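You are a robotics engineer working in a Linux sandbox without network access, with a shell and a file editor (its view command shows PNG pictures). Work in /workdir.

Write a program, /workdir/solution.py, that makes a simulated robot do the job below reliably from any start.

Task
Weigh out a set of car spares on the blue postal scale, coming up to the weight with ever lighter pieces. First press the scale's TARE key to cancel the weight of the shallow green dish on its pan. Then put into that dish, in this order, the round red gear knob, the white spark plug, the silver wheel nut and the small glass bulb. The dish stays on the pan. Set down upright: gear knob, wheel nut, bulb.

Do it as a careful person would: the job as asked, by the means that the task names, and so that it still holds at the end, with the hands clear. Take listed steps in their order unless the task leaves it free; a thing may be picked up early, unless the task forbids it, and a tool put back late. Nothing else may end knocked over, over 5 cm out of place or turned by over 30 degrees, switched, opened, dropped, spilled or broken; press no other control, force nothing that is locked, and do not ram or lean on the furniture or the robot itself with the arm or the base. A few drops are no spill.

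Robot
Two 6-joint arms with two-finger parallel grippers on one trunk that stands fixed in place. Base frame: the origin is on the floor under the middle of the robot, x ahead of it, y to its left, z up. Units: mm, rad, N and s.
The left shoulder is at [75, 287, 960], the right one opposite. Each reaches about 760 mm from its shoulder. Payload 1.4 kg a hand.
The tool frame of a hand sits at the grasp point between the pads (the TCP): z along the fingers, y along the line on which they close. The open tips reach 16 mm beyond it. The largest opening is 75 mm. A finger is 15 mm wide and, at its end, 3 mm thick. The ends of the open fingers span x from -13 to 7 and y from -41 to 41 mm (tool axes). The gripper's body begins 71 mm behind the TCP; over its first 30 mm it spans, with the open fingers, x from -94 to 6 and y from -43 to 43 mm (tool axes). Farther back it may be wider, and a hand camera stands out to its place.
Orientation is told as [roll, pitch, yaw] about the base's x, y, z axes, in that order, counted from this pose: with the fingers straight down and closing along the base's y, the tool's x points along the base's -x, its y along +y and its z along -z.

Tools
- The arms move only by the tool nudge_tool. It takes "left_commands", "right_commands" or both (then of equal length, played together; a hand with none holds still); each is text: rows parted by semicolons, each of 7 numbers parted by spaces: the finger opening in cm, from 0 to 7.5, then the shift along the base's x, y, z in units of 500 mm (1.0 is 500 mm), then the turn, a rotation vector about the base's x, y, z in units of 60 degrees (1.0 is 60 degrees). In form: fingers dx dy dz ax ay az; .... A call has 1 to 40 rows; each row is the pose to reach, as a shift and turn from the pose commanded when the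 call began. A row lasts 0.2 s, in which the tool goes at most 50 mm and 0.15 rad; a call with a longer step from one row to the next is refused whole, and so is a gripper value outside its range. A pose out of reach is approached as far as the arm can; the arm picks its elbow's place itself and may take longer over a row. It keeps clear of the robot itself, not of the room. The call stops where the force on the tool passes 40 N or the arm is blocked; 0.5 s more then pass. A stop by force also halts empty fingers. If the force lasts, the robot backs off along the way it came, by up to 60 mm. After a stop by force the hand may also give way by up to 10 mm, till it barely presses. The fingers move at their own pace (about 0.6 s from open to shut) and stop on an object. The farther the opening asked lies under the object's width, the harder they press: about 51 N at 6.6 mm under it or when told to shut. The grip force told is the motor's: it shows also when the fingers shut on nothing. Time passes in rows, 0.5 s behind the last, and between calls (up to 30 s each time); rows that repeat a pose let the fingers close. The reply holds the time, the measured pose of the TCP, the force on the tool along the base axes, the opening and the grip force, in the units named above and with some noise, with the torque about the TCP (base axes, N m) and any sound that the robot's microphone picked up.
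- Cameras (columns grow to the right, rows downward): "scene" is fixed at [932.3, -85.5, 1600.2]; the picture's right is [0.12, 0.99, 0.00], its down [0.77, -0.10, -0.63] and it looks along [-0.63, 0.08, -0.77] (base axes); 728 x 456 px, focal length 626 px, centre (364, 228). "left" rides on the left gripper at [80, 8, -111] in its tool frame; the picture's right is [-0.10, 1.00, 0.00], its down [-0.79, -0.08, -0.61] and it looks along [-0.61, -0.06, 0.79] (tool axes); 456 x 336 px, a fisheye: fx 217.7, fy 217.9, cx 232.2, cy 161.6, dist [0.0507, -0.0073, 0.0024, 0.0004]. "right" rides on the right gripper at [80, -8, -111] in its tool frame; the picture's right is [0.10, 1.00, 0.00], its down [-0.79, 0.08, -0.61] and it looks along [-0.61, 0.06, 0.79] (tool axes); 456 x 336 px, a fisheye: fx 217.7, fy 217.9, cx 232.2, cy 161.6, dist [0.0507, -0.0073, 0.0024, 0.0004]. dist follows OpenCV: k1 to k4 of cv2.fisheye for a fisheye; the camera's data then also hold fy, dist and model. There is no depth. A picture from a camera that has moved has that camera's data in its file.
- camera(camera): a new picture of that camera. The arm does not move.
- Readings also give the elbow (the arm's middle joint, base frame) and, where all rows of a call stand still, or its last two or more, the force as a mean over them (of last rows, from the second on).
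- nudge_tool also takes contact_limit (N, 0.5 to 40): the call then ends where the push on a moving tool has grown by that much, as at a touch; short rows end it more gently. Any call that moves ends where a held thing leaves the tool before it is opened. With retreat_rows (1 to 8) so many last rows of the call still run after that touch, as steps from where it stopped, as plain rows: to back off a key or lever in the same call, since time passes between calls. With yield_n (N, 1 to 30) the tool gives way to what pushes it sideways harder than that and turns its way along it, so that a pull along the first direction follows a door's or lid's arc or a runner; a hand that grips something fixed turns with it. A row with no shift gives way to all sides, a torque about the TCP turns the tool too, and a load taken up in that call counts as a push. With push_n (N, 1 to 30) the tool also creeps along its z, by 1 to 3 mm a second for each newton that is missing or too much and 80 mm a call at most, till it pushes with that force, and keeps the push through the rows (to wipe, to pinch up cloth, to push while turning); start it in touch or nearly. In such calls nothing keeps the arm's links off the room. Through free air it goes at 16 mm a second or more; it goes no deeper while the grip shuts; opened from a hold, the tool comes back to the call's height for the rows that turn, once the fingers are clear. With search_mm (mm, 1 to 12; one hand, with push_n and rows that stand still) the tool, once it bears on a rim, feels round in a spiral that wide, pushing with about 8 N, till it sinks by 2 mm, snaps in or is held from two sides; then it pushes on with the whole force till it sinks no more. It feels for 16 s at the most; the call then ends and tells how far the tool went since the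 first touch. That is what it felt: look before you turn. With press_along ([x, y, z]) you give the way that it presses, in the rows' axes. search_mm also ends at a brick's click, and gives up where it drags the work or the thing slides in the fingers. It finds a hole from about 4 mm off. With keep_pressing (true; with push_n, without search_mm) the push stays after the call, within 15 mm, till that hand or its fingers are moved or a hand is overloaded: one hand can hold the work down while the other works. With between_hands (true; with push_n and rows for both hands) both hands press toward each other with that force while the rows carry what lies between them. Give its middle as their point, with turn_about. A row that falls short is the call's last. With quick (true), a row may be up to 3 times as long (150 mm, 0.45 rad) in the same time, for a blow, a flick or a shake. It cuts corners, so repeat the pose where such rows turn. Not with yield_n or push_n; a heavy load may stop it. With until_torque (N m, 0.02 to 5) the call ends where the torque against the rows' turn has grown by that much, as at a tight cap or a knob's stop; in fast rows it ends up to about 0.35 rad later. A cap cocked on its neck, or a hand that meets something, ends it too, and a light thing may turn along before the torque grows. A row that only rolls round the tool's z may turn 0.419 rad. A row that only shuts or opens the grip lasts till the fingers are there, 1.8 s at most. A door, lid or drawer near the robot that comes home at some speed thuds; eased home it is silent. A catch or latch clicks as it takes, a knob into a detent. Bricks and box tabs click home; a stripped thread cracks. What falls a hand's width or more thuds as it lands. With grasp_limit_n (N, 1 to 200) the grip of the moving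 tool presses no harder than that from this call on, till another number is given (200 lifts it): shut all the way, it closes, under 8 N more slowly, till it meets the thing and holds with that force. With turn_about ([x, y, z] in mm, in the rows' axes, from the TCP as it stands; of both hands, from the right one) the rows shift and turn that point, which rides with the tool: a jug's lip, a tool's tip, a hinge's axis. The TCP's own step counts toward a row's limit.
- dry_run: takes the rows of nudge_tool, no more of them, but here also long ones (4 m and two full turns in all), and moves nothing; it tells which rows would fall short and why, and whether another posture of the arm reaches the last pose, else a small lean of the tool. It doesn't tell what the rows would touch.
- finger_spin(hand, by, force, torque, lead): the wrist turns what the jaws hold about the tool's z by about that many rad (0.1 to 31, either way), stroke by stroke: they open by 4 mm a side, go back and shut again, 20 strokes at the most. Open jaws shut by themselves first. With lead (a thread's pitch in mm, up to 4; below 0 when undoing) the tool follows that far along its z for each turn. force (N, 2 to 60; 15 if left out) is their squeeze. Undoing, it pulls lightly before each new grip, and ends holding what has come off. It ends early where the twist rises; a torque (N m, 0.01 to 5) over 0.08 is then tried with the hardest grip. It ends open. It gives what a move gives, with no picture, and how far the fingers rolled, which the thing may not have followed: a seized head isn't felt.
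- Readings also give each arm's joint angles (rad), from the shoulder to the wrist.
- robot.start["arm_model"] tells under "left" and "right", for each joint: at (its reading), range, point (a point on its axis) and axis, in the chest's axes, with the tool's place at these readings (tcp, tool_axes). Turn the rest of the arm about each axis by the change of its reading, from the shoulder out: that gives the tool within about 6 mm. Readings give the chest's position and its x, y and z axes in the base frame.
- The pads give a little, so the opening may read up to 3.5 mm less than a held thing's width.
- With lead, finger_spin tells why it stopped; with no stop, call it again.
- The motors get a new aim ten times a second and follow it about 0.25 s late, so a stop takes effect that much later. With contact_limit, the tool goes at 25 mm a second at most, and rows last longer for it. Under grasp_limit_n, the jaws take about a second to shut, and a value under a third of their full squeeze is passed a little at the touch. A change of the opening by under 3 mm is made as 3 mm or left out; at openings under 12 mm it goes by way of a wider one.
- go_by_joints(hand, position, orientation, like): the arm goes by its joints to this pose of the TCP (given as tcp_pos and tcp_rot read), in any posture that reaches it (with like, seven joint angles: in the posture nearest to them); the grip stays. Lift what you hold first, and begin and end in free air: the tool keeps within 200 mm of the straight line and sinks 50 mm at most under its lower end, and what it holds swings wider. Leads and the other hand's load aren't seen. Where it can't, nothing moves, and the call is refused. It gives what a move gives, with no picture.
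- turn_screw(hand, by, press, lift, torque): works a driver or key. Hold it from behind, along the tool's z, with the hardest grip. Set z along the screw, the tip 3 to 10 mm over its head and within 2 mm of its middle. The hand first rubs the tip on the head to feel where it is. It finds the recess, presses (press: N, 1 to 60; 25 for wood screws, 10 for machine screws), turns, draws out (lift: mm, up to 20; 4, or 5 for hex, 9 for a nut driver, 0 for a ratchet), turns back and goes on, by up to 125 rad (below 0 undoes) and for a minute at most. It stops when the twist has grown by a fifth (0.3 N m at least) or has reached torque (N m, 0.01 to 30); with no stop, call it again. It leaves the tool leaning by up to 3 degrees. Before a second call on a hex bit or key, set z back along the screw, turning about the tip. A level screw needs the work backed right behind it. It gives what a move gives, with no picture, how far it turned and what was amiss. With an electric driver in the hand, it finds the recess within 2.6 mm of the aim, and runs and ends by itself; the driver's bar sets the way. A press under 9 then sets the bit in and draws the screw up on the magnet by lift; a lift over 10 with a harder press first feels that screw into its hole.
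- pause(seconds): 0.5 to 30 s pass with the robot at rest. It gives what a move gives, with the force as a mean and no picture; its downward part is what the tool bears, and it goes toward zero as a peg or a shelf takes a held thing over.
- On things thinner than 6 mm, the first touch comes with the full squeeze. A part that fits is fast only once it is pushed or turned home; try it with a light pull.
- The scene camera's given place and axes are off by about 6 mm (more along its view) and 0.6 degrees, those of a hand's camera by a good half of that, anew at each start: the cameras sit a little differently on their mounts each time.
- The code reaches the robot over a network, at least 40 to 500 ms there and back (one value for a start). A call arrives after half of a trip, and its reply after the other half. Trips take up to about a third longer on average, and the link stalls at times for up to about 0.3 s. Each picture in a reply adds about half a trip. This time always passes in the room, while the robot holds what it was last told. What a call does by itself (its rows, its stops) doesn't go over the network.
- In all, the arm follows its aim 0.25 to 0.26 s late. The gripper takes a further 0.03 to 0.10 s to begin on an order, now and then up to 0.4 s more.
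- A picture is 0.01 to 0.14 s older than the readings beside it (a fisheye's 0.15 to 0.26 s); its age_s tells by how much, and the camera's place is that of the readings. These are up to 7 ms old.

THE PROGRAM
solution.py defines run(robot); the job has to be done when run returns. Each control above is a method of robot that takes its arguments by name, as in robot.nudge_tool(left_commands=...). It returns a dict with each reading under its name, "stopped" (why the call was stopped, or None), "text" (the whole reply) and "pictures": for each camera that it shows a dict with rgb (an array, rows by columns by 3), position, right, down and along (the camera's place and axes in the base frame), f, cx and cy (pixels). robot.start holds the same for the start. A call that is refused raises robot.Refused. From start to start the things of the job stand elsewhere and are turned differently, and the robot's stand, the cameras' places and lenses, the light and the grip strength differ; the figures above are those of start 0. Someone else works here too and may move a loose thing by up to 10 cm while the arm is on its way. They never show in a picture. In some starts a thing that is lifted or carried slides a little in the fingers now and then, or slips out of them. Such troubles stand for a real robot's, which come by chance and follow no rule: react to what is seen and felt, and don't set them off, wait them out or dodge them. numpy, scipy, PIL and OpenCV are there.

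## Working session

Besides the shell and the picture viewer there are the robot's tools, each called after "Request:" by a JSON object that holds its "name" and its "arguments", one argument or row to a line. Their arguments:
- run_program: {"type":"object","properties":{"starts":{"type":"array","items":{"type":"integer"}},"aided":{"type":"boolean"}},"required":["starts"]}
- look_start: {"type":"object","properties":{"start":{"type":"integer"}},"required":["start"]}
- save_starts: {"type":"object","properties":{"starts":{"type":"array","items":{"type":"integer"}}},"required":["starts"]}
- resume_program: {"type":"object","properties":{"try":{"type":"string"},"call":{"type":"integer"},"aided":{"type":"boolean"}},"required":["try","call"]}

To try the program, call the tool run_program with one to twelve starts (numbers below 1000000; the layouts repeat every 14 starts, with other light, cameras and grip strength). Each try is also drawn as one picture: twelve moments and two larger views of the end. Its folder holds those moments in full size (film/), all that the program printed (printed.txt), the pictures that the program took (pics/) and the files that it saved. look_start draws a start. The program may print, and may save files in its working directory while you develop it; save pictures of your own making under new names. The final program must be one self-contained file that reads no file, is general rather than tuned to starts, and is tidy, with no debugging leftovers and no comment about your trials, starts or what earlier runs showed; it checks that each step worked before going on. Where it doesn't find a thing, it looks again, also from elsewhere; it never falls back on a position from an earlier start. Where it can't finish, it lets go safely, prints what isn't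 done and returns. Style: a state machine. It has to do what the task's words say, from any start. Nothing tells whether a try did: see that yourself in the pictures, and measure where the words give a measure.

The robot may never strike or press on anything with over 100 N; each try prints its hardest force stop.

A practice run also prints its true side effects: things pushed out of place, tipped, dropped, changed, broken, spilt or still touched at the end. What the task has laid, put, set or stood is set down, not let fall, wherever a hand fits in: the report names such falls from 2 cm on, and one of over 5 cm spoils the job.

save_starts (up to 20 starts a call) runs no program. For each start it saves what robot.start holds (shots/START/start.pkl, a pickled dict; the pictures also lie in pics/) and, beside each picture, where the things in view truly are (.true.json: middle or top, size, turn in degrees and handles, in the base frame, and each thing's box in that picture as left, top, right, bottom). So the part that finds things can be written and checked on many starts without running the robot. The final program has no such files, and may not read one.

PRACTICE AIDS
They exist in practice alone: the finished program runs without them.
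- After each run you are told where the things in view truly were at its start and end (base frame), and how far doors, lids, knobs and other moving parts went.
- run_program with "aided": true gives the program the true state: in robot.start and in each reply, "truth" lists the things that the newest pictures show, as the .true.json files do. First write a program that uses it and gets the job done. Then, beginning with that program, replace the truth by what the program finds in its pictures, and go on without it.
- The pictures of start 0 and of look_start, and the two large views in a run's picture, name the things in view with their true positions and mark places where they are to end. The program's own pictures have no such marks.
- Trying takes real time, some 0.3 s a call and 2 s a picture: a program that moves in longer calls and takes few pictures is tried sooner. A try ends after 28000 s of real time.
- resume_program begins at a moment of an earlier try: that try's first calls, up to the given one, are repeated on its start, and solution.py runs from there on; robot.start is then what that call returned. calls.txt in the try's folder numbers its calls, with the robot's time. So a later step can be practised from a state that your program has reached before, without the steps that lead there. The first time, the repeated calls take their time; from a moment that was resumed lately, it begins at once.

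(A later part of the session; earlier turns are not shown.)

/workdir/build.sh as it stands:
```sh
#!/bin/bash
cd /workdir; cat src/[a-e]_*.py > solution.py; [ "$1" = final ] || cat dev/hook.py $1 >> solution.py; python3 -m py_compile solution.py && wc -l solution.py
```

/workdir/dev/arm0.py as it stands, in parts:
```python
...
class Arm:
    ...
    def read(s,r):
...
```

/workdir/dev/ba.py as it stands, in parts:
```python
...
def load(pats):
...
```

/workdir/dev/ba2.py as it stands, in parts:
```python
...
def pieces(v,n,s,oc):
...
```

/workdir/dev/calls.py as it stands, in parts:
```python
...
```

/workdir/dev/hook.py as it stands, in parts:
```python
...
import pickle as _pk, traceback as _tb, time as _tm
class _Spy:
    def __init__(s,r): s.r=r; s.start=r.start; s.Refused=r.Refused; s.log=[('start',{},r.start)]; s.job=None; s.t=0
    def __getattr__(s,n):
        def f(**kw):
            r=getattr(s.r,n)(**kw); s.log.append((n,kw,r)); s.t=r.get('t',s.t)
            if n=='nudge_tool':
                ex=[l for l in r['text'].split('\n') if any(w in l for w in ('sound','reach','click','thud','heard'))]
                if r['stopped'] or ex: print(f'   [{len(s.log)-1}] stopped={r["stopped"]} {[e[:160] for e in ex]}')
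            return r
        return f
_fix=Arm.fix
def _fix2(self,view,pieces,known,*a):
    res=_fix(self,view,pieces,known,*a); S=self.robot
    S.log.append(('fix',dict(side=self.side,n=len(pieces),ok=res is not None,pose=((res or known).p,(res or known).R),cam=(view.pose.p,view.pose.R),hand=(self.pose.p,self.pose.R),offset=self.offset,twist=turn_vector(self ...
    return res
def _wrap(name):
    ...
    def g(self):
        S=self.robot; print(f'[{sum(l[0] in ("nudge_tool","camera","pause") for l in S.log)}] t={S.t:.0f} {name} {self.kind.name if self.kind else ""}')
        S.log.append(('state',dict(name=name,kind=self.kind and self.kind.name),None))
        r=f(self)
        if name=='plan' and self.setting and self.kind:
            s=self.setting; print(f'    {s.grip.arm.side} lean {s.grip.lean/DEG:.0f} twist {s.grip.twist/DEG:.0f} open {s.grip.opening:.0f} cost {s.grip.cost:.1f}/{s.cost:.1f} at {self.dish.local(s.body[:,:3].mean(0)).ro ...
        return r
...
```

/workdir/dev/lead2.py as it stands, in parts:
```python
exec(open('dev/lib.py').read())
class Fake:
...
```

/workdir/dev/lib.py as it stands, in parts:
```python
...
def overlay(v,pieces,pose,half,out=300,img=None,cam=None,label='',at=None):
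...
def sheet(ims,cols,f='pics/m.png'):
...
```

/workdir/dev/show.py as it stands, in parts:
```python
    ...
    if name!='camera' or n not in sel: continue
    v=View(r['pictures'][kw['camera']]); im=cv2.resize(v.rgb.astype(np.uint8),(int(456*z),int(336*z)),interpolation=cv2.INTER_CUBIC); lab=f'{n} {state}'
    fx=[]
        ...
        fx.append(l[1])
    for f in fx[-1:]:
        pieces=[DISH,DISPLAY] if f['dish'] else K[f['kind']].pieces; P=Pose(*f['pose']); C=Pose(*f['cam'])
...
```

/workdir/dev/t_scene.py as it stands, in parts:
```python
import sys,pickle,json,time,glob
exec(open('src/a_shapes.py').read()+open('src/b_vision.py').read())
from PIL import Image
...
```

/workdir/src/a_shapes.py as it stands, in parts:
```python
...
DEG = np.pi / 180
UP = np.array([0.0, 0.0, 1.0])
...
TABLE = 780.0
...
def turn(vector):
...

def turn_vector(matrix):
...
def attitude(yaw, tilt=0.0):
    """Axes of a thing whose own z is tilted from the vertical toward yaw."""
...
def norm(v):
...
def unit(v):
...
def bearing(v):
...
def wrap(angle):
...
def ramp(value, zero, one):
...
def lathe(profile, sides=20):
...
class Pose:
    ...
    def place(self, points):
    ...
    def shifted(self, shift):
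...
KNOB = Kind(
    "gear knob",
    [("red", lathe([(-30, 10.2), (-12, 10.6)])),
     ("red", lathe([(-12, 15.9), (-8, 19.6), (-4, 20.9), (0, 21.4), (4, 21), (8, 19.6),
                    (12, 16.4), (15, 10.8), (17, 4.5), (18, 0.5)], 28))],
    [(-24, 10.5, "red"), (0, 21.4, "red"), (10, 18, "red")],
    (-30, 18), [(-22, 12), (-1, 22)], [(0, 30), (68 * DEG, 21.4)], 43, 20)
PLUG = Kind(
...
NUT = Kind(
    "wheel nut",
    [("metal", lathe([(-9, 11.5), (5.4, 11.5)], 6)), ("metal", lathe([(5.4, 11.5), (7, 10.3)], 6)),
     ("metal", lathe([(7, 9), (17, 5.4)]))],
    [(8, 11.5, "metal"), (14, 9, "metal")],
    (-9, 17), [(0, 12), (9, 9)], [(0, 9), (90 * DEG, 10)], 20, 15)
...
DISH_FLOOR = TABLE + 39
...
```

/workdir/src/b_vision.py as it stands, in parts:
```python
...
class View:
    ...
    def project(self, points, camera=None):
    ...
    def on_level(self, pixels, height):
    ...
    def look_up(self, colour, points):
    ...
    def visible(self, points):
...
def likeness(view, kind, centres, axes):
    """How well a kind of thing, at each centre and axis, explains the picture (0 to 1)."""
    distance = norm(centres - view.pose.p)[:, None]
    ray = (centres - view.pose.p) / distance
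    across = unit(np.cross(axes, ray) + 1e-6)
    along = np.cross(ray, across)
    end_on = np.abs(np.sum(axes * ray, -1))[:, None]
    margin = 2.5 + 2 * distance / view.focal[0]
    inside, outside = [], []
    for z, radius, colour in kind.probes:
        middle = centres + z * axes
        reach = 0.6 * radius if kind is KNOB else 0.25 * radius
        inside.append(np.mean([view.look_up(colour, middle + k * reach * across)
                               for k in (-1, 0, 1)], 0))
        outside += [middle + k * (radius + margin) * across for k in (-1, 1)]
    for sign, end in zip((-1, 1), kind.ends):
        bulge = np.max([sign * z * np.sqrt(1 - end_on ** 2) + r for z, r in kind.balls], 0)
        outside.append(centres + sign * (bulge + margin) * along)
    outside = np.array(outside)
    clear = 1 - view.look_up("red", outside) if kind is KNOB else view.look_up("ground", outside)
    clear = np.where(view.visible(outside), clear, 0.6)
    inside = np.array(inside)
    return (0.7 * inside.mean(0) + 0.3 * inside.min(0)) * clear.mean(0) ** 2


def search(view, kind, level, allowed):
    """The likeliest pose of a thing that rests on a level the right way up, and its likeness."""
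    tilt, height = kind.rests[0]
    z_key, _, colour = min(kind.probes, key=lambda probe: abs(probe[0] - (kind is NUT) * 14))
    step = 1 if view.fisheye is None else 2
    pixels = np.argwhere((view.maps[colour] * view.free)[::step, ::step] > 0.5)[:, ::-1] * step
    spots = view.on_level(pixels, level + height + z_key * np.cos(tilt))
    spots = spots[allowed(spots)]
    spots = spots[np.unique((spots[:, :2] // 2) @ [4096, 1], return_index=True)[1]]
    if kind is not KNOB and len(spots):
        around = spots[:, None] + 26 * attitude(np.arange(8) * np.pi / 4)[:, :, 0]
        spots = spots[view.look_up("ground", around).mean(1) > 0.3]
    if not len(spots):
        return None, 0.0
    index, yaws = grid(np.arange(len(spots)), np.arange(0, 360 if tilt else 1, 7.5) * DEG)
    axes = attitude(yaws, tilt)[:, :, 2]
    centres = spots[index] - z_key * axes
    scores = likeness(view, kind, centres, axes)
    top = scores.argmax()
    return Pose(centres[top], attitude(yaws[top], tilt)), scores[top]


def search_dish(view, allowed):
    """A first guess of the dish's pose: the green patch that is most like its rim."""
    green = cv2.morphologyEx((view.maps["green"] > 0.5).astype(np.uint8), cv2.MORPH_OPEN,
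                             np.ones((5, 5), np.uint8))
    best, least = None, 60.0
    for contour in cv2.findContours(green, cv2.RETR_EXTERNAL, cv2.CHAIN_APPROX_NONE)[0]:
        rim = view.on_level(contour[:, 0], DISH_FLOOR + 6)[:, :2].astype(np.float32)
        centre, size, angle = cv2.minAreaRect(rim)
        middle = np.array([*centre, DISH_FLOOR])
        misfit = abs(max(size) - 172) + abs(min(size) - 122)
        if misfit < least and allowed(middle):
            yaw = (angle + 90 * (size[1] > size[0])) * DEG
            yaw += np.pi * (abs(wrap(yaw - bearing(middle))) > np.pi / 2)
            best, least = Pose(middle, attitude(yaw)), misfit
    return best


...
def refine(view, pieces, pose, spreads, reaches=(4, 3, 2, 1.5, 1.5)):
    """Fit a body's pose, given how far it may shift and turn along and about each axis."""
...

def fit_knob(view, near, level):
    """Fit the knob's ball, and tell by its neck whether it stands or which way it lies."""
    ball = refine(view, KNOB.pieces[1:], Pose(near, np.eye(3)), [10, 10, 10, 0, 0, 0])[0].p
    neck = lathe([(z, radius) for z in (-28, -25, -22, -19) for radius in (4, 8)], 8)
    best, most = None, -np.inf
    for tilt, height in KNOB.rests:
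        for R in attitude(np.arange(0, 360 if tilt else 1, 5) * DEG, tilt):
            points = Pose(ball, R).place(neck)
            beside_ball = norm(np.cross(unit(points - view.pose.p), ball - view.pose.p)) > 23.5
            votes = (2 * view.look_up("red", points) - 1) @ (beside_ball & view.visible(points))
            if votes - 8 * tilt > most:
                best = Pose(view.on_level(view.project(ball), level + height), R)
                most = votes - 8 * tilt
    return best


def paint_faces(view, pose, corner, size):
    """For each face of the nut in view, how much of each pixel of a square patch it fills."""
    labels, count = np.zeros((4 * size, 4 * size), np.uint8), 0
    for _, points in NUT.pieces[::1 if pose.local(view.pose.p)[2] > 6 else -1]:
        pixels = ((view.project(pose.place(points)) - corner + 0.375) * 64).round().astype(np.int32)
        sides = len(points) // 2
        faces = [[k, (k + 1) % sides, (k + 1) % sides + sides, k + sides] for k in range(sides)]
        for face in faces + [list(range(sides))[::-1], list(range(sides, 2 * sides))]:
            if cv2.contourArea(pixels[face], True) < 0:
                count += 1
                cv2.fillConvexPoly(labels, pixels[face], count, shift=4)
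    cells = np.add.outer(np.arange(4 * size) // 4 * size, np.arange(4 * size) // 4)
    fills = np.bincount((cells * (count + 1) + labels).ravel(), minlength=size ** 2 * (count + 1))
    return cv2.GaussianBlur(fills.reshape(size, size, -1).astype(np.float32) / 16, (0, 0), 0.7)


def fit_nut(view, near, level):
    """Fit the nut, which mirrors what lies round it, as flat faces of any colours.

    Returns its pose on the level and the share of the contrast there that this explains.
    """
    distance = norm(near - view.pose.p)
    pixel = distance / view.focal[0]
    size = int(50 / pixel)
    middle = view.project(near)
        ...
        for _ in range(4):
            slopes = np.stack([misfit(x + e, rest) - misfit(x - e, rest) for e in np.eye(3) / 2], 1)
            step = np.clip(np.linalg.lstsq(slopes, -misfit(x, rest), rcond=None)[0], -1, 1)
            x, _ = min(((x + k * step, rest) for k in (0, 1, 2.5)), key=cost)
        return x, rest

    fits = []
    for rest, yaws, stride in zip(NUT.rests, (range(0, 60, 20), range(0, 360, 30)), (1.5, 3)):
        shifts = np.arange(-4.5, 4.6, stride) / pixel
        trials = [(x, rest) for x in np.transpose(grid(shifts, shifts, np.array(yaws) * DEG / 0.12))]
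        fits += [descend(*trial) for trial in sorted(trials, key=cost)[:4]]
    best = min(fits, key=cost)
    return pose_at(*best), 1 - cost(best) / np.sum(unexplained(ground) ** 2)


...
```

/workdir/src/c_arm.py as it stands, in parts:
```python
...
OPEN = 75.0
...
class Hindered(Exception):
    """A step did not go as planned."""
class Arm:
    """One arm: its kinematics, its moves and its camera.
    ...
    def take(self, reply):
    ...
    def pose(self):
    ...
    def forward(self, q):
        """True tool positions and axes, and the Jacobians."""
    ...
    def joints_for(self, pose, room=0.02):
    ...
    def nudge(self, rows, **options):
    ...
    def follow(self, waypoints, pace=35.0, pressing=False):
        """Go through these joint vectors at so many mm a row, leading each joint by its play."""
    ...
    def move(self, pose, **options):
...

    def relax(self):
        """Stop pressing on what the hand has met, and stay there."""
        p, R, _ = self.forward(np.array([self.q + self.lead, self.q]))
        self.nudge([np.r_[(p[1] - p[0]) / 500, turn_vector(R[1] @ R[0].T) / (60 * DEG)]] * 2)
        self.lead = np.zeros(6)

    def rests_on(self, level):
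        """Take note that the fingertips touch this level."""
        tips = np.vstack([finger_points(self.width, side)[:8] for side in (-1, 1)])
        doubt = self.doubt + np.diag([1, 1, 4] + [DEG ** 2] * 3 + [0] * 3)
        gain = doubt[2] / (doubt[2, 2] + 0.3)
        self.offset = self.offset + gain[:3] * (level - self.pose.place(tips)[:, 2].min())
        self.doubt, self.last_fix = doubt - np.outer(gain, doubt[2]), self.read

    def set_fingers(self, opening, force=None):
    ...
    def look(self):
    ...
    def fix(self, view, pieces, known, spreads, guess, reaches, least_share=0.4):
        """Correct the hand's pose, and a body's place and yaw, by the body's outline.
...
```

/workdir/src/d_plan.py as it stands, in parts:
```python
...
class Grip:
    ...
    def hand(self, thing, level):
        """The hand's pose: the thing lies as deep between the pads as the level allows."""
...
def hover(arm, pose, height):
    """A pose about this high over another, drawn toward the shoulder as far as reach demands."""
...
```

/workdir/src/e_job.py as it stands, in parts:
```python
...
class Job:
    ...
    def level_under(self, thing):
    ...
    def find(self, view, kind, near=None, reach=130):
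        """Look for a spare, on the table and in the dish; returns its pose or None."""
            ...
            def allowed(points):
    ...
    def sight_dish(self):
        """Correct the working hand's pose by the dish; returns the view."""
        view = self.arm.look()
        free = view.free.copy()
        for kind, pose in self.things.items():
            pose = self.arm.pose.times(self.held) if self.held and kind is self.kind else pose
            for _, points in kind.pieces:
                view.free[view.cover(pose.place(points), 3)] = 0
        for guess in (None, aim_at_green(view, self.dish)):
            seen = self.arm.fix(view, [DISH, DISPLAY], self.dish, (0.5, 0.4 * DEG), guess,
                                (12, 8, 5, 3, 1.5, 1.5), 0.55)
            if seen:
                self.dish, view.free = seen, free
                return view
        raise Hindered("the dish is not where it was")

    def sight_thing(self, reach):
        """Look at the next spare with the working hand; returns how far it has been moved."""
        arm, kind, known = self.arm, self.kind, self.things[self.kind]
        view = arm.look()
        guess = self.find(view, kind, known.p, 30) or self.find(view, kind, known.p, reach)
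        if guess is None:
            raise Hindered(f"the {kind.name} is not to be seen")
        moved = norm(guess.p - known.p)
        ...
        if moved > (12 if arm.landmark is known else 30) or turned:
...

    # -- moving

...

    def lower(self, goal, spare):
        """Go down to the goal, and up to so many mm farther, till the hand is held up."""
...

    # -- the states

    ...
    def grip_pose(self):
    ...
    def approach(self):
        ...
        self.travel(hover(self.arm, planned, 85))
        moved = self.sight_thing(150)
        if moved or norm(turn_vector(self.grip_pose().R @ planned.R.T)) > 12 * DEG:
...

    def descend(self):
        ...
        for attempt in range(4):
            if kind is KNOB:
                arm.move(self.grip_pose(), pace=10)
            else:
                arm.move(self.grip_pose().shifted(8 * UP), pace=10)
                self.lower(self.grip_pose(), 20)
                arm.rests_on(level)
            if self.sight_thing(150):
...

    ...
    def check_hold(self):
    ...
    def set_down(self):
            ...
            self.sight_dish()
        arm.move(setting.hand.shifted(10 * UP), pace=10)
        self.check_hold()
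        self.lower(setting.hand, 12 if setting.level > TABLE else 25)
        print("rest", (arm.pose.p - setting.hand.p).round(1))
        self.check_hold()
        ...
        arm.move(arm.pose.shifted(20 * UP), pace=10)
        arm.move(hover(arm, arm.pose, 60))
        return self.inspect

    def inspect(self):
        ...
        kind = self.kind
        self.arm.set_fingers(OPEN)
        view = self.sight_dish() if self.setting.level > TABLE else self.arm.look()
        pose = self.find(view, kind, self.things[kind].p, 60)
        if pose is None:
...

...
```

```bash
cd /workdir && python3 - <<'E'
s=open('src/b_vision.py').read()
# knob: own search by the largest inscribed circle of red patches
a=s.index("def fit_knob("); b=s.index("def paint_faces(")
s=s[:a]+'''def fit_knob(view, near, level):
    """Fit the knob's ball, and tell by its neck whether it stands or which way it lies."""
    ball = refine(view, KNOB.pieces[1:], Pose(near, np.eye(3)), [10, 10, 10, 0, 0, 0])[0].p
    neck = lathe([(z, radius) for z in (-28, -25, -22, -19) for radius in (4, 8)], 8)
    best, most = None, -np.inf
    for tilt, height in KNOB.rests:
        for R in attitude(np.arange(0, 360 if tilt else 1, 5) * DEG, tilt):
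            points = Pose(ball, R).place(neck)
            beside_ball = norm(np.cross(unit(points - view.pose.p), ball - view.pose.p)) > 23.5
            votes = (2 * view.look_up("red", points) - 1) @ (beside_ball & view.visible(points))
            votes -= 8 * tilt
            if votes > most:
                best, most = Pose(view.on_level(view.project(ball), level + height), R), votes
    return best


'''+s[b:]
s=s.replace('''def search_dish(''','''def search_knob(view, level, allowed):
    """The likeliest place of the knob's ball: the red disc that is most nearly of its size."""
    red = (view.maps["red"] > 0.5).astype(np.uint8)
    best = (None, 0.0)
    for contour in cv2.findContours(red, cv2.RETR_EXTERNAL, cv2.CHAIN_APPROX_NONE)[0]:
        if len(contour) > 30:
            patch = cv2.drawContours(np.zeros_like(red), [contour], 0, 1, cv2.FILLED)
            depth = cv2.distanceTransform(patch, cv2.DIST_L2, 5)
            pixel = np.argwhere(depth > 0.95 * depth.max()).mean(0)[::-1]
            ball = view.on_level(pixel, level + 28)
            size = depth.max() * norm(ball - view.pose.p) / view.focal[0] / 20
            if allowed(ball) and min(size, 1 / size) > best[1]:
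                best = (Pose(ball, np.eye(3)), min(size, 1 / size))
    return best


def search_dish(''')
s=s.replace('''    tilt, height = kind.rests[0]
''','''    if kind is KNOB:
        return search_knob(view, level, allowed)
    tilt, height = kind.rests[0]
''')
s=s.replace('''        reach = 0.6 * radius if kind is KNOB else 0.25 * radius
        inside.append(np.mean([view.look_up(colour, middle + k * reach * across)
                               for k in (-1, 0, 1)], 0))''','''        inside.append(np.mean([view.look_up(colour, middle + k * radius * across)
                               for k in (-0.25, 0, 0.25)], 0))''')
s=s.replace('''    clear = 1 - view.look_up("red", outside) if kind is KNOB else view.look_up("ground", outside)
    clear = np.where(view.visible(outside), clear, 0.6)''','''    clear = np.where(view.visible(outside), view.look_up("ground", outside), 0.6)''')
s=s.replace("    if kind is not KNOB and len(spots):","    if len(spots):")
s=s.replace('''    return Pose(centres[top], attitude(yaws[top], tilt)), scores[top]
''','''    alike = ramp(scores / scores[top], 0.85, 1) * (norm(centres - centres[top]) < 15) * (
        axes @ axes[top] > 0.5)
    return Pose(alike @ centres / alike.sum(), attitude(bearing(alike @ axes), tilt)), scores[top]
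''')
s=s.replace("scores = likeness(view, kind, centres, axes)\n","scores = likeness(view, kind, centres, axes) + 1e-6\n")
open('src/b_vision.py','w').write(s)
s=open('src/a_shapes.py').read()
s=s.replace('''    [(-24, 10.5, "red"), (0, 21.4, "red"), (10, 18, "red")],
    (-30, 18)''','''    [], (-30, 18)''')
open('src/a_shapes.py','w').write(s)

s=open('src/c_arm.py').read()
s=s.replace('''    def relax(self):''','''    def swung(self, q, height):
        """These joint angles, with the shoulder turned so that the hand rises by this much."""
        return q + np.eye(6)[1] * height / self.forward(q[None])[2][0, 2, 1]

    def steer(self, lead, rows):
        """Shift the joints' aims, in so many rows, till they lead by this much."""
        aims = np.linspace(self.q + self.lead, self.q + lead, rows + 1)
        p, R, _ = self.forward(aims)
        reply = self.nudge(np.c_[(p - p[0]) / 500, turn_vector(R @ R[0].T) / (60 * DEG)][
            [*range(1, rows + 1), rows]])
        self.lead = aims[-1] - self.q

    def touch_down(self, pose, spare):
        """Come to rest at this pose, or up to so many mm under it.

        The last of the way is gone with the shoulder alone, so that the hand can only lag
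        behind because it is held up, and not because a joint turns back and sticks.
        """
        q = self.joints_for(pose)
        if q is None:
            raise Hindered(f"a pose is out of the {self.side} arm's reach")
        self.follow([self.swung(q, 12), self.swung(q, 3)], pace=6)
        while self.pose.p[2] > pose.p[2] - spare:
            height = self.read.p[2]
            self.steer(self.swung(self.q, -7) - self.q + self.lead, 3)
            if height - self.read.p[2] < 2.5:
                return self.steer(np.zeros(6), 1)
        raise Hindered("the hand met nothing to rest on")

    def relax(self):''')
a=s.index("    def relax(self):"); b=s.index("    def rests_on(")
s=s[:a]+s[b:]
open('src/c_arm.py','w').write(s)

s=open('src/e_job.py').read()
a=s.index("    def lower(self"); b=s.index("    # -- the states")
s=s[:a]+s[b:]
s=s.replace('''                arm.move(self.grip_pose().shifted(8 * UP), pace=10)
                self.lower(self.grip_pose(), 20)
''','''                arm.touch_down(self.grip_pose(), 20)
''')
s=s.replace('''        arm.move(setting.hand.shifted(10 * UP), pace=10)
        self.check_hold()
        self.lower(setting.hand, 12 if setting.level > TABLE else 25)
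''','''        arm.touch_down(setting.hand, 12 if setting.level > TABLE else 25)
''')
a=s.index("    def sight_thing("); b=s.index("    # -- moving")
s=s[:a]+'''    def track(self, view, known, spreads, guess=None):
        """Correct the hand's pose and the next spare's by its picture; tells if that worked."""
        arm, kind = self.arm, self.kind
        if kind is NUT:
            guess, share = fit_nut(view, (guess or known).place(5 * UP), self.level_under(known))
            print("nut", round(share, 2), guess.R[2, 2].round(1))
            if share < 0.5 or guess.R[:, 2] @ known.R[:, 2] < 0.8:
                return False
            seen = arm.fix(view, [("metal", 5 * UP[None])], known, spreads,
                           Pose(guess.place(5 * UP) - 5 * known.R[:, 2], known.R), ())
            yaw = bearing(known.R[:, 0])
            yaw += wrap(6 * (bearing(guess.R[:, 0]) - yaw)) / 6
            seen.R = attitude(yaw) if guess.R[2, 2] > 0.9 else guess.R
        else:
            seen = arm.fix(view, kind.pieces, known, spreads, guess, (9, 6, 4, 3, 1.5, 1.5))
        if seen:
            self.things[kind] = seen
        return seen is not None

    def sight_thing(self):
        """Look at the next spare with the working hand; tells whether it has been moved."""
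        kind, known = self.kind, self.things[self.kind]
        view = self.arm.look()
        if self.arm.landmark is known and self.track(view, known, None):
            return False
        guess = self.find(view, kind, known.p, 35) or self.find(view, kind, known.p, 150)
        if guess is None:
            raise Hindered(f"the {kind.name} is not to be seen")
        if norm(guess.p - known.p) < 35 and guess.R[:, 2] @ known.R[:, 2] > 0.85:
            alike = Pose(guess.p, known.R) if guess.R[2, 2] > 0.9 else guess
            if self.track(view, known, (4, 10 * DEG), alike):
                return False
        if self.track(view, guess, (20, 20 * DEG), guess):
            return True
        raise Hindered(f"the {kind.name} does not show clearly")

'''+s[b:]
s=s.replace("self.sight_thing(150)","self.sight_thing()")
s=s.replace('''        arm.move(hover(arm, arm.pose, 60))
        return self.inspect''','''        arm.move(hover(arm, arm.pose, 25))
        return self.inspect''')
s=s.replace('''        self.arm.set_fingers(OPEN)
        view = self.sight_dish() if self.setting.level > TABLE else self.arm.look()
''','''        view = self.arm.look()
''')
open('src/e_job.py','w').write(s)

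s=open('dev/hook.py').read()
s=s.replace("_fix=Arm.fix","""_fo=fit_outline
def fit_outline(*a,**k):
    global _share
    r=_fo(*a,**k); _share=r[2]; return r
_fix=Arm.fix""").replace("ok=res is not None,","ok=res is not None,share=_share,")
s=s.replace("S=self.robot; print(f'[{sum","S=self.robot; _pr(f'[{sum").replace("s=self.setting; print(","s=self.setting; _pr(").replace("or ex: print(","or ex: _pr(")
s=s.replace("class _Spy:","""import builtins as _bi
_txt=open('trace.txt','w')
def _pr(*a): _bi.print(*a,file=_txt,flush=True)
def print(*a):
    _pr(*a)
    if len(a)==1: _bi.print(*a)
class _Spy:""")
open('dev/hook.py','w').write(s)
E
sed -i "s/lab=f'{n} {state}'/lab=f'{n} {state}'/; s/    for f in fx\[-1:\]:/    lab+=' '+' '.join('%.2f'%f.get('share',0) for f in fx)\n    for f in fx[-1:]:/" dev/show.py
./build.sh
```

```text
1510 solution.py
```

Request:
{"name": "run_program", "arguments": {
  "starts": [1,2,3],
  "aided": true
}}

```text
start 1: the program ran to its end; ended at 302 s after 148 calls; force stops 0; side effects: none; picture: runs/012_start1/film.png
truly, at the start (base frame, mm): postal scale tare key middle [428.0, -89.0, 809.0], slid to -0.0 (shut 0.0, open 3.0); gear knob middle [514.0, -207.0, 804.0], turned -4.0 degrees; coin dish top [539.0, -27.0, 819.0], turned 3.0 degrees; spark plug middle [435.0, -241.0, 789.0], turned 22.0 degrees; wheel nut middle [410.0, 206.0, 793.0], turned 153.0 degrees; tail lamp bulb middle [489.0, 155.0, 790.0], turned 111.0 degrees; postal scale middle [511.0, -29.0, 798.0], turned -87.0 degrees; coin dish middle [539.0, -27.0, 822.0], turned 3.0 degrees; rubber stamp middle [690.0, -128.0, 819.0], turned -87.0 degrees; envelope middle [704.0, 63.0, 782.0], turned -85.0 degrees
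truly, at the end (base frame, mm): postal scale tare key middle [428.0, -89.0, 809.0], slid to -0.0 (shut 0.0, open 3.0); gear knob middle [587.0, -31.0, 844.0], turned 7.0 degrees; coin dish top [539.0, -27.0, 819.0], turned 3.0 degrees; spark plug middle [493.0, -27.0, 829.0], turned 167.0 degrees; wheel nut middle [551.0, -9.0, 833.0], turned 133.0 degrees; tail lamp bulb middle [541.0, -58.0, 830.0], turned 53.0 degrees; postal scale middle [511.0, -29.0, 798.0], turned -87.0 degrees; coin dish middle [539.0, -27.0, 822.0], turned 3.0 degrees; envelope middle [688.0, 322.0, 782.0], turned -91.0 degrees
truly, parts that move: postal scale tare key slides from 0 (shut) to 3 (open) mm: -0 at the start, -0 to 3 on the way, -0 at the end; postage meter print key slides from 0 (shut) to 3 (open) mm: -0 at the start, -0 to -0 on the way, -0 at the end; postage meter rate key slides from 0 (shut) to 3 (open) mm: -0 at the start, -0 to -0 on the way, -0 at the end
set_down: a pose is out of the left arm's reach
Giving up: too many tries to find everything
Not done: bulb

start 2: the program ran to its end; ended at 213 s after 99 calls; force stops 0; side effects: none; picture: runs/012_start2/film.png
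truly, at the start (base frame, mm): postal scale tare key middle [475.0, -63.0, 809.0], slid to -0.0 (shut 0.0, open 3.0); gear knob middle [552.0, -313.0, 804.0], turned 3.0 degrees; coin dish top [587.0, -5.0, 819.0], turned 1.0 degrees; spark plug middle [606.0, -154.0, 789.0], turned -39.0 degrees; wheel nut middle [511.0, 272.0, 793.0], turned -51.0 degrees; tail lamp bulb middle [567.0, 138.0, 790.0], turned 25.0 degrees; postal scale middle [560.0, -6.0, 798.0], turned -89.0 degrees; coin dish middle [587.0, -5.0, 822.0], turned 1.0 degrees
truly, at the end (base frame, mm): postal scale tare key middle [475.0, -63.0, 809.0], slid to -0.0 (shut 0.0, open 3.0); gear knob middle [632.0, 15.0, 844.0], turned 25.0 degrees; coin dish top [587.0, -5.0, 819.0], turned 1.0 degrees; spark plug middle [547.0, -20.0, 829.0], turned -45.0 degrees; wheel nut middle [540.0, 10.0, 833.0], turned -76.0 degrees; tail lamp bulb middle [567.0, 138.0, 790.0], turned 25.0 degrees; postal scale middle [560.0, -6.0, 798.0], turned -89.0 degrees; coin dish middle [587.0, -5.0, 822.0], turned 1.0 degrees
truly, parts that move: postal scale tare key slides from 0 (shut) to 3 (open) mm: -0 at the start, -0 to 3 on the way, -0 at the end; postage meter print key slides from 0 (shut) to 3 (open) mm: -0 at the start, -0 to -0 on the way, -0 at the end
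Giving up: the wheel nut is out of reach
Not done: wheel nut, bulb

start 3: the program ran to its end; ended at 336 s after 139 calls; force stops 0; side effects: none; picture: runs/012_start3/film.png
truly, at the start (base frame, mm): postal scale tare key middle [453.0, -86.0, 809.0], slid to -0.0 (shut 0.0, open 3.0); gear knob middle [485.0, -282.0, 804.0], turned -46.0 degrees; coin dish top [562.0, -22.0, 819.0], turned 5.0 degrees; spark plug middle [627.0, -232.0, 789.0], turned 67.0 degrees; wheel nut middle [429.0, 262.0, 793.0], turned -2.0 degrees; tail lamp bulb middle [515.0, 219.0, 790.0], turned -17.0 degrees; postal scale middle [534.0, -24.0, 798.0], turned -85.0 degrees; coin dish middle [562.0, -22.0, 822.0], turned 5.0 degrees
truly, at the end (base frame, mm): postal scale tare key middle [453.0, -86.0, 809.0], slid to -0.0 (shut 0.0, open 3.0); gear knob middle [525.0, -39.0, 844.0], turned -2.0 degrees; coin dish top [562.0, -22.0, 819.0], turned 5.0 degrees; spark plug middle [590.0, -38.0, 829.0], turned 116.0 degrees; wheel nut middle [429.0, 262.0, 793.0], turned -2.0 degrees; tail lamp bulb middle [515.0, 219.0, 790.0], turned -17.0 degrees; postal scale middle [534.0, -24.0, 798.0], turned -85.0 degrees; coin dish middle [562.0, -22.0, 822.0], turned 5.0 degrees; envelope middle [702.0, 331.0, 782.0], turned -89.0 degrees
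truly, parts that move: postal scale tare key slides from 0 (shut) to 3 (open) mm: -0 at the start, -0 to 3 on the way, -0 at the end; postage meter print key slides from 0 (shut) to 3 (open) mm: -0 at the start, -0 to -0 on the way, -0 at the end; postage meter rate key slides from 0 (shut) to 3 (open) mm: -0 at the start, -0 to -0 on the way, -0 at the end
approach: the wheel nut does not show clearly
descend: the wheel nut does not show clearly
descend: the wheel nut does not show clearly
descend: the wheel nut does not show clearly
approach: the wheel nut does not show clearly
descend: the wheel nut does not show clearly
descend: the wheel nut does not show clearly
Giving up: too many tries to plan for the wheel nut
Not done: wheel nut, bulb
```

```bash
cd /workdir && cat > dev/tr.sh <<'E'
#!/bin/bash
# compact trace
for d in runs/$1; do echo "== $d"; sed -E 's/^\[([0-9]+)\] t=[0-9]+ (\w+) .*/\1:\2/; s/ +/ /g; s/stopped=None//' $d/trace.txt | tr '\n' ' ' | sed -E 's/ ([0-9]+:plan)/\n\1/g' | head -${2:-40}; echo; done
E
chmod +x dev/tr.sh; dev/tr.sh '012*' 9; python3 dev/show.py 012_start3 'range(55,84)' 4 1
```

```text
== runs/012_start1
0:survey 1:tare display None  [15]  ['heard: click'] display 33
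16:plan  right lean 38 twist 15 open 75 cost 2.6/2.6 at [ 44. -10. 19.] thing [ 519. -203. 810.] 16:approach 18:descend miss [1.7 3.2 1.2] miss [2.5 0.5 3.5] miss [0.1 2.7 0.9] 26:close width 43.1 27:carry 29:set_down rest [2.4 0.7 2.8] 36:inspect
37:plan  right lean 15 twist 0 open 46 cost 0.8/1.4 at [-47. 0. 9.] thing [ 444. -248. 789.] 37:approach 39:descend miss [3.5 3.9 1.4] miss [0.4 0.2 0.7] 49:close width 14.6 50:carry 52:set_down rest [1.4 0.7 8.9] 59:inspect
60:plan  left lean 30 twist 330 open 50 cost 1.4/1.6 at [11. 20. 14.] thing [417. 205. 789.] 60:approach nut 0.68 1.0 65:descend nut 0.57 1.0 nut 0.55 1.0 miss [0. 3.3 0.5] nut 0.54 1.0 miss [0.3 1.4 0.5] 75:close width 19.5 76:carry 78:set_down rest [0.4 1.4 4.1] 85:inspect
86:plan  left lean 30 twist 180 open 50 cost 1.5/2.7 at [ -7. -24. 10.] thing [486. 156. 790.] 86:approach
88:plan  left lean 30 twist 180 open 50 cost 1.5/3.1 at [ -7. -24. 10.] thing [487. 159. 790.] 88:approach 90:descend miss [4.7 5.1 1.2] miss [0.1 2.2 0.4] 100:close width 17.7 101:carry 103:set_down rest [ 4.7 -4. 6.6] set_down: a pose is out of the left arm's reach 108:recover 110:survey 112:survey 115:survey 118:survey 121:survey 124:survey 127:survey 130:survey 133:survey 136:survey 139:survey 142:survey 145:survey 148:survey Giving up: too many tries to find everything 148:finish Not done: bulb 
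== runs/012_start2
0:survey 1:tare display 60  [15]  ['heard: click'] display 34
15:plan  right lean 45 twist 0 open 75 cost 4.2/4.5 at [44. 10. 18.] thing [ 552. -317. 810.] 15:approach 17:descend
20:plan  right lean 45 twist 180 open 75 cost 6.1/7.9 at [-130. -290. -20.] thing [ 686. -364. 801.] 20:approach
22:plan  right lean 45 twist 345 open 75 cost 4.2/4.5 at [44. 10. 18.] thing [ 637. -362. 810.] 22:approach 24:descend miss [0.3 2. 2.8] 28:close width 42.6 29:carry 31:set_down rest [-0.8 3. -5.8] 39:inspect
40:plan  right lean 30 twist 180 open 46 cost 1.5/2.1 at [ 10. -18. 9.] thing [ 599. -166. 789.] 40:approach 42:descend
49:plan  right lean 30 twist 180 open 46 cost 1.5/2.0 at [-36. -13. 9.] thing [ 596. -177. 789.] 49:approach 51:descend miss [0.6 1.9 2.1] 59:close width 14.5 60:carry 62:set_down rest [2.5 1.6 9.2] 69:inspect
70:plan  left lean 22 twist 330 open 50 cost 0.6/2.6 at [-55. 20. 14.] thing [510. 272. 789.] 70:approach nut 0.69 1.0
75:plan  left lean 22 twist 30 open 50 cost 0.6/2.5 at [-55. 20. 14.] thing [509. 272. 789.] 75:approach nut 0.73 1.0 77:descend nut 0.5 1.0 nut 0.55 1.0 miss [2.2 4.4 0.2] nut 0.63 1.0 miss [2.1 0.2 0.5] 87:close width 19.4 88:carry 90:set_down rest [ 2.2 -0.7 2.1] 97:inspect
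98:plan Giving up: the wheel nut is out of reach 98:finish Not done: wheel nut, bulb 
== runs/012_start3
0:survey 1:tare display None  [15]  ['heard: click'] display 34
15:plan  right lean 22 twist 0 open 75 cost 0.5/2.4 at [-44. -20. 19.] thing [ 495. -272. 810.] 15:approach 17:descend miss [0.6 2.8 2. ] 21:close width 42.9 22:carry 24:set_down rest [ 1.4 -0.7 0.3] 31:inspect
32:plan  right lean 30 twist 0 open 46 cost 1.5/2.9 at [ 23. -24. 9.] thing [ 644. -226. 789.] 32:approach 34:descend miss [4. 7.8 1.1] miss [2.6 4.2 1.3] miss [0.1 1.1 0.2] 50:close width 14.5 51:carry 53:set_down rest [1.8 1.4 5.2] 60:inspect
61:plan  left lean 22 twist 330 open 50 cost 0.6/1.6 at [-44. 30. 14.] thing [438. 272. 789.] 61:approach nut 0.62 1.0 approach: the wheel nut does not show clearly 66:recover 68:survey
70:plan  left lean 22 twist 330 open 50 cost 0.6/2.2 at [-44. 30. 14.] thing [438. 272. 789.] 70:approach nut 0.61 1.0
72:plan  left lean 22 twist 30 open 50 cost 0.5/1.4 at [-44. 30. 14.] thing [437. 274. 789.] 72:approach nut 0.59 1.0 74:descend nut 0.36 1.0 nut 0.37 1.0 nut 0.37 1.0 descend: the wheel nut does not show clearly 76:recover 78:survey
81:plan  left lean 22 twist 330 open 50 cost 0.6/1.5 at [-44. 30. 14.] thing [439. 271. 789.] 81:approach nut 0.66 1.0
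84:plan  left lean 22 twist 30 open 50 cost 0.5/1.4 at [-44. 30. 14.] thing [437. 272. 789.] 84:approach nut 0.6 1.0 86:descend nut 0.38 1.0 nut 0.41 1.0 nut 0.41 1.0 descend: the wheel nut does not show clearly 88:recover 90:survey
93:plan  left lean 22 twist 330 open 50 cost 0.6/1.5 at [-44. 30. 14.] thing [438. 272. 789.] 93:approach nut 0.7 1.0
```

View /workdir/pics/m.png

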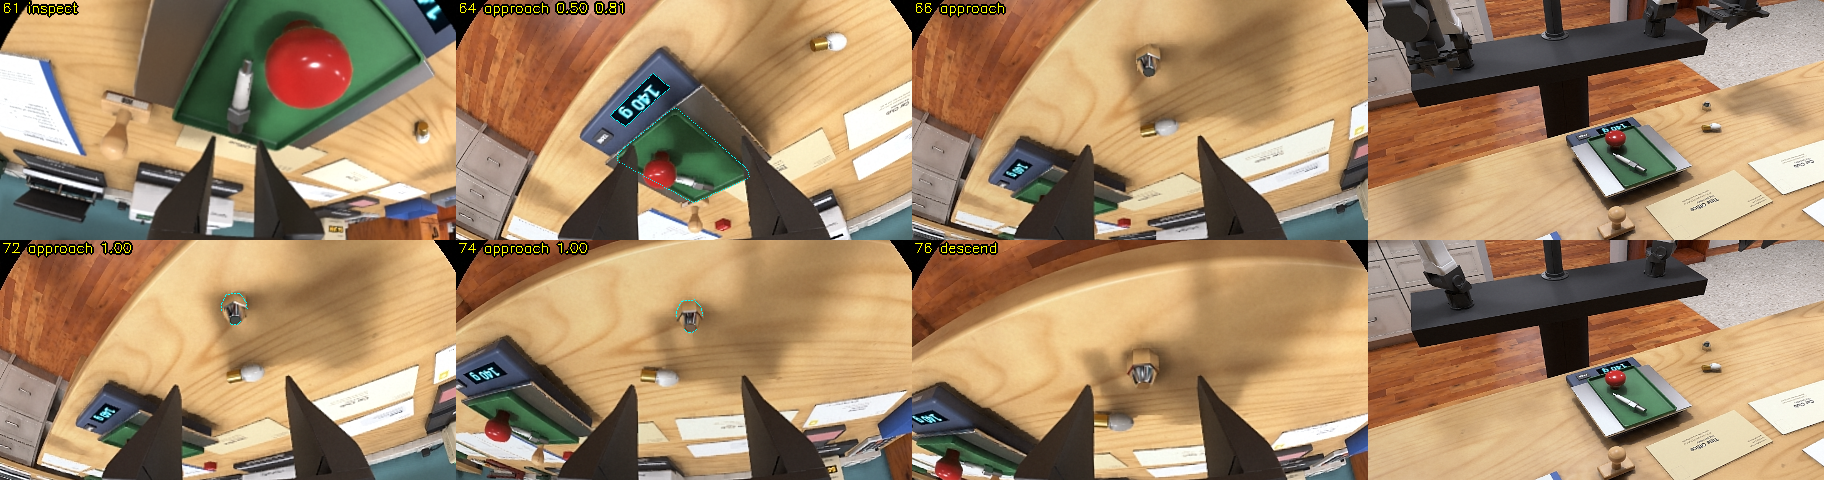

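```bash
cd /workdir && python3 - <<'E'
import pickle
log=pickle.load(open('/workdir/runs/012_start1/log.pkl','rb'))
n=0
for name,kw,r in log:
    if name in('nudge_tool','camera','pause'): n+=1
    if name=='camera' and n==53: print(r['truth'])
    if name=='nudge_tool' and n==54: print('truth' in r, str(r.get('truth'))[:300])
E
python3 dev/calls.py 012_start1 'range(45,60)' | cut -c1-150
```

```text
[{'name': 'postal scale tare key', 'centre': [428.0, -89.0, 809.0], 'handles': [[428.0, -89.0, 811.0]], 'moves': 'slides', 'axis': [0.0, 0.0, -1.0], 'now': -0.0, 'shut_open': [0.0, 3.0]}, {'name': 'gear knob', 'centre': [581.0, -35.0, 844.0], 'size': [44.0, 44.0, 48.0], 'yaw': 10.0, 'tilt': 0, 'foot_top_z': [820.0, 868.0]}, {'name': 'coin dish', 'top': [539.0, -27.0, 819.0], 'size': [158.0, 108.0], 'yaw': 3.0}, {'name': 'spark plug', 'centre': [483.0, -45.0, 860.0], 'size': [15.0, 82.0, 18.0], 'yaw': 166.0, 'tilt': 1, 'foot_top_z': [850.0, 869.0]}, {'name': 'wheel nut', 'centre': [410.0, 206.0, 793.0], 'size': [23.0, 20.0, 26.0], 'yaw': 153.0, 'tilt': 0, 'foot_top_z': [780.0, 806.0]}, {'name': 'tail lamp bulb', 'centre': [489.0, 155.0, 790.0], 'size': [18.0, 46.0, 21.0], 'yaw': 111.0, 'tilt': 0, 'foot_top_z': [780.0, 801.0]}, {'name': 'coin dish', 'centre': [539.0, -27.0, 822.0], 'size': [170.0, 120.0, 12.0], 'yaw': 3.0, 'tilt': 0, 'foot_top_z': [816.0, 828.0]}, {'name': 'postal scale', 'centre': [511.0, -29.0, 798.0], 'size': [200.0, 225.0, 36.0], 'yaw': -87.0, 'tilt': 0, 'foot_top_z': [780.0, 816.0]}, {'name': 'rubber stamp', 'centre': [690.0, -128.0, 819.0], 'size': [62.0, 32.0, 78.0], 'yaw': -87.0, 'tilt': 0, 'foot_top_z': [780.0, 858.0], 'handles': [[690.0, -128.0, 841.0]]}, {'name': 'envelope', 'centre': [704.0, 63.0, 782.0], 'size': [225.0, 105.0, 4.0], 'yaw': -85.0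, 'tilt': 0, 'foot_top_z': [780.0, 784.0]}, {'name': 'ink cartridge', 'centre': [831.0, -140.0, 791.0], 'size': [34.0, 30.0, 22.0], 'yaw': -77.0, 'tilt': 0, 'foot_top_z': [780.0, 802.0]}, {'name': 'envelope', 'centre': [688.0, 322.0, 782.0], 'size': [225.0, 105.0, 4.0], 'yaw': -91.0, 'tilt': 0, 'foot_top_z': [780.0, 784.0]}, {'name': 'report', 'centre': [802.0, -322.0, 782.0], 'size': [216.0, 279.0, 5.0], 'yaw': -85.0, 'tilt': 0, 'foot_top_z': [780.0, 785.0]}]
True [{'name': 'postal scale tare key', 'centre': [428.0, -89.0, 809.0], 'handles': [[428.0, -89.0, 811.0]], 'moves': 'slides', 'axis': [0.0, 0.0, -1.0], 'now': -0.0, 'shut_open': [0.0, 3.0]}, {'name': 'gear knob', 'centre': [581.0, -35.0, 844.0], 'size': [44.0, 44.0, 48.0], 'yaw': 10.0, 'tilt': 0, 'foot
    fix True spark plug [ 444.4 -249.5  789. ] hand [ 448.1 -249.2  797.9] off [3.1 4.4 1.2] tw [-0.9 -3.1 -0.3] sd [3.8 3.8 0.7]
46 t=85.7 r 8 rows [-6.2  1.1 -2.9] pos [ 439.4 -251.   796.5] F [-2.9  0.3  3.9] w 47.1 0.1  
47 t=87.1 r 4 rows [-3.3 -0.3 -6.9] pos [ 439.3 -250.5  796.2] F [-1.2 -0.2  5.3] w 46.8 0.1  
48 t=88.2 r 2 rows [ 4.5  2.1 10.5] pos [ 439.4 -250.5  796.9] F [-2.8 -0.2  0.6] w 47.1 0.3  
    fix True spark plug [ 444.4 -249.5  789. ] hand [ 442.9 -247.   797.2] off [3.5 3.5 0.3] tw [-0.7 -4.1  0.2] sd [3.8 3.8 0.6]
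-- close spark plug
50 t=91.4 r 3 rows [0. 0. 0.] pos [ 439.7 -250.3  796.9] F [-0.2 -0.3 -0.1] w 14.6 20.5 {'grasp_limit_n': 20} 
-- carry spark plug
51 t=92.9 r 4 rows [ 3.7  0.1 27.2] pos [ 438.9 -250.9  815.3] F [ 0.5 -0.2 -1.8] w 14.6 20.4  
52 t=99.4 r 29 rows [ 42.  224.2  47.8] pos [484.7 -29.7 869.9] F [-4.8 -4.1 -1.7] w 14.6 20.4  
-- set_down spark plug
    fix True dish [541.8 -24.3 819. ] hand [488.8 -35.9 871.3] off [ 4.1 -6.2  1.4] tw [-0.9  0.3  0.7] sd [0.6 0.7 0.4]
54 t=102.3 r 10 rows [  8.8  12.2 -39.1] pos [494.4 -14.5 843.4] F [-1.6 -1.9  2. ] w 14.6 19.9  
55 t=103.8 r 4 rows [-1.5 -1.  -7. ] pos [494.3 -14.  842.8] F [-2.3 -2.2  4.5] w 14.6 20.1  
56 t=104.9 r 2 rows [ 1.2  2.2 10.7] pos [494.  -13.2 843. ] F [-1.7 -2.6  1.9] w 14.6 19.8  
57 t=106.3 r 3 rows [0. 0. 0.] pos [493.9 -13.4 839.6] F [ 0.5 -0.3  1.7] w 29.4 0.0  
58 t=107.8 r 4 rows [ 1.1  1.1 25.4] pos [495.  -12.1 863.9] F [-5.  -2.5 -1.4] w 29.4 0.0  
59 t=109.0 r 2 rows [-1.1 -0.2 17.6] pos [494.6 -13.7 881.8] F [-12.7  -7.3  -2.1] w 29.4 0.1  
-- inspect spark plug
```

```bash
cd /workdir && cat >> dev/lib.py <<'E'
class Fake:
    def __init__(s,st): s.start=st; s.pic=None
    def camera(s,camera): return s.pic
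def replay(run):
    """yield (n,state,kind,arm,view,truth,fixes) for each hand picture, with the estimate that the run had after it"""
    log=pickle.load(open(run+'/log.pkl','rb')); F=Fake(log[0][2]); arms={s:Arm(F,s) for s in('left','right')}; n=0; st={'name':'','kind':''}
    for i,(name,kw,r) in enumerate(log):
        if name in('nudge_tool','camera','pause'): n+=1
        if name=='state': st=kw
        if name=='nudge_tool': [a.take(r) for a in arms.values()]
        if name=='camera' and kw['camera']!='scene':
            a=arms[kw['camera']]; fx=[]
            for l in log[i+1:]:
                if l[0]!='fix': break
                fx.append(l[1])
            if fx: a.offset,a.twist=fx[-1]['offset'],turn(fx[-1]['twist'])
            F.pic=r
            yield n,st['name'],st['kind'],a,a.look(),{t['name']:t for t in r.get('truth',[]) if 'centre' in t},fx
E
cat > dev/t_nut.py <<'E'
exec(open('dev/lib.py').read())
ims=[]
for run in sorted(sum((glob.glob('runs/'+a) for a in sys.argv[1:]),[])):
    k=0
    for n,st,kind,a,v,T,fx in replay(run):
        if kind!='wheel nut' or 'wheel nut' not in T or st in('set_down','carry'): continue
        c=np.array(T['wheel nut']['centre']); level=TABLE if c[2]<810 else DISH_FLOOR
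        if norm(c-v.pose.p)>260: continue
        k+=1
        if k>8: break
        g,sc=search(v,NUT,level,lambda p:norm((p-c)[...,:2])<40)
        if g is None: print(run,n,'none'); continue
        rests=NUT.rests; res=[]
        for r in rests:
            res.append(fit_nut(v,g.place(5*UP),level,only=r))
        lk=likeness(v,NUT,res[0][0].p[None],UP[None])[0]
        ims.append(overlay(v,NUT.pieces,res[0][0],32,200,label=f'{run[5:8]}_{run[14:]} {n} {sc:.2f} {lk:.2f}'))
        cv2.putText(ims[-1],f'{res[0][1]:.2f} {res[1][1]:.2f} t{T["wheel nut"]["tilt"]}',(2,195),0,.45,(255,255,255),1)
sheet(ims,9)
E
python3 - <<'E'
s=open('/workdir/src/b_vision.py').read()
s=s.replace("def fit_nut(view, near, level):","def fit_nut(view, near, level, only=None):").replace("        shifts = np.arange(-4.5, 4.6, stride) / pixel\n","        if only and only != rest: continue\n        shifts = np.arange(-4.5, 4.6, stride) / pixel\n")
open('/workdir/src/b_vision.py','w').write(s)
E
time OMP_NUM_THREADS=1 python3 dev/t_nut.py '011*' '012*'
```

```text
real	0m27.912s
user	0m27.194s
sys	0m0.326s
```

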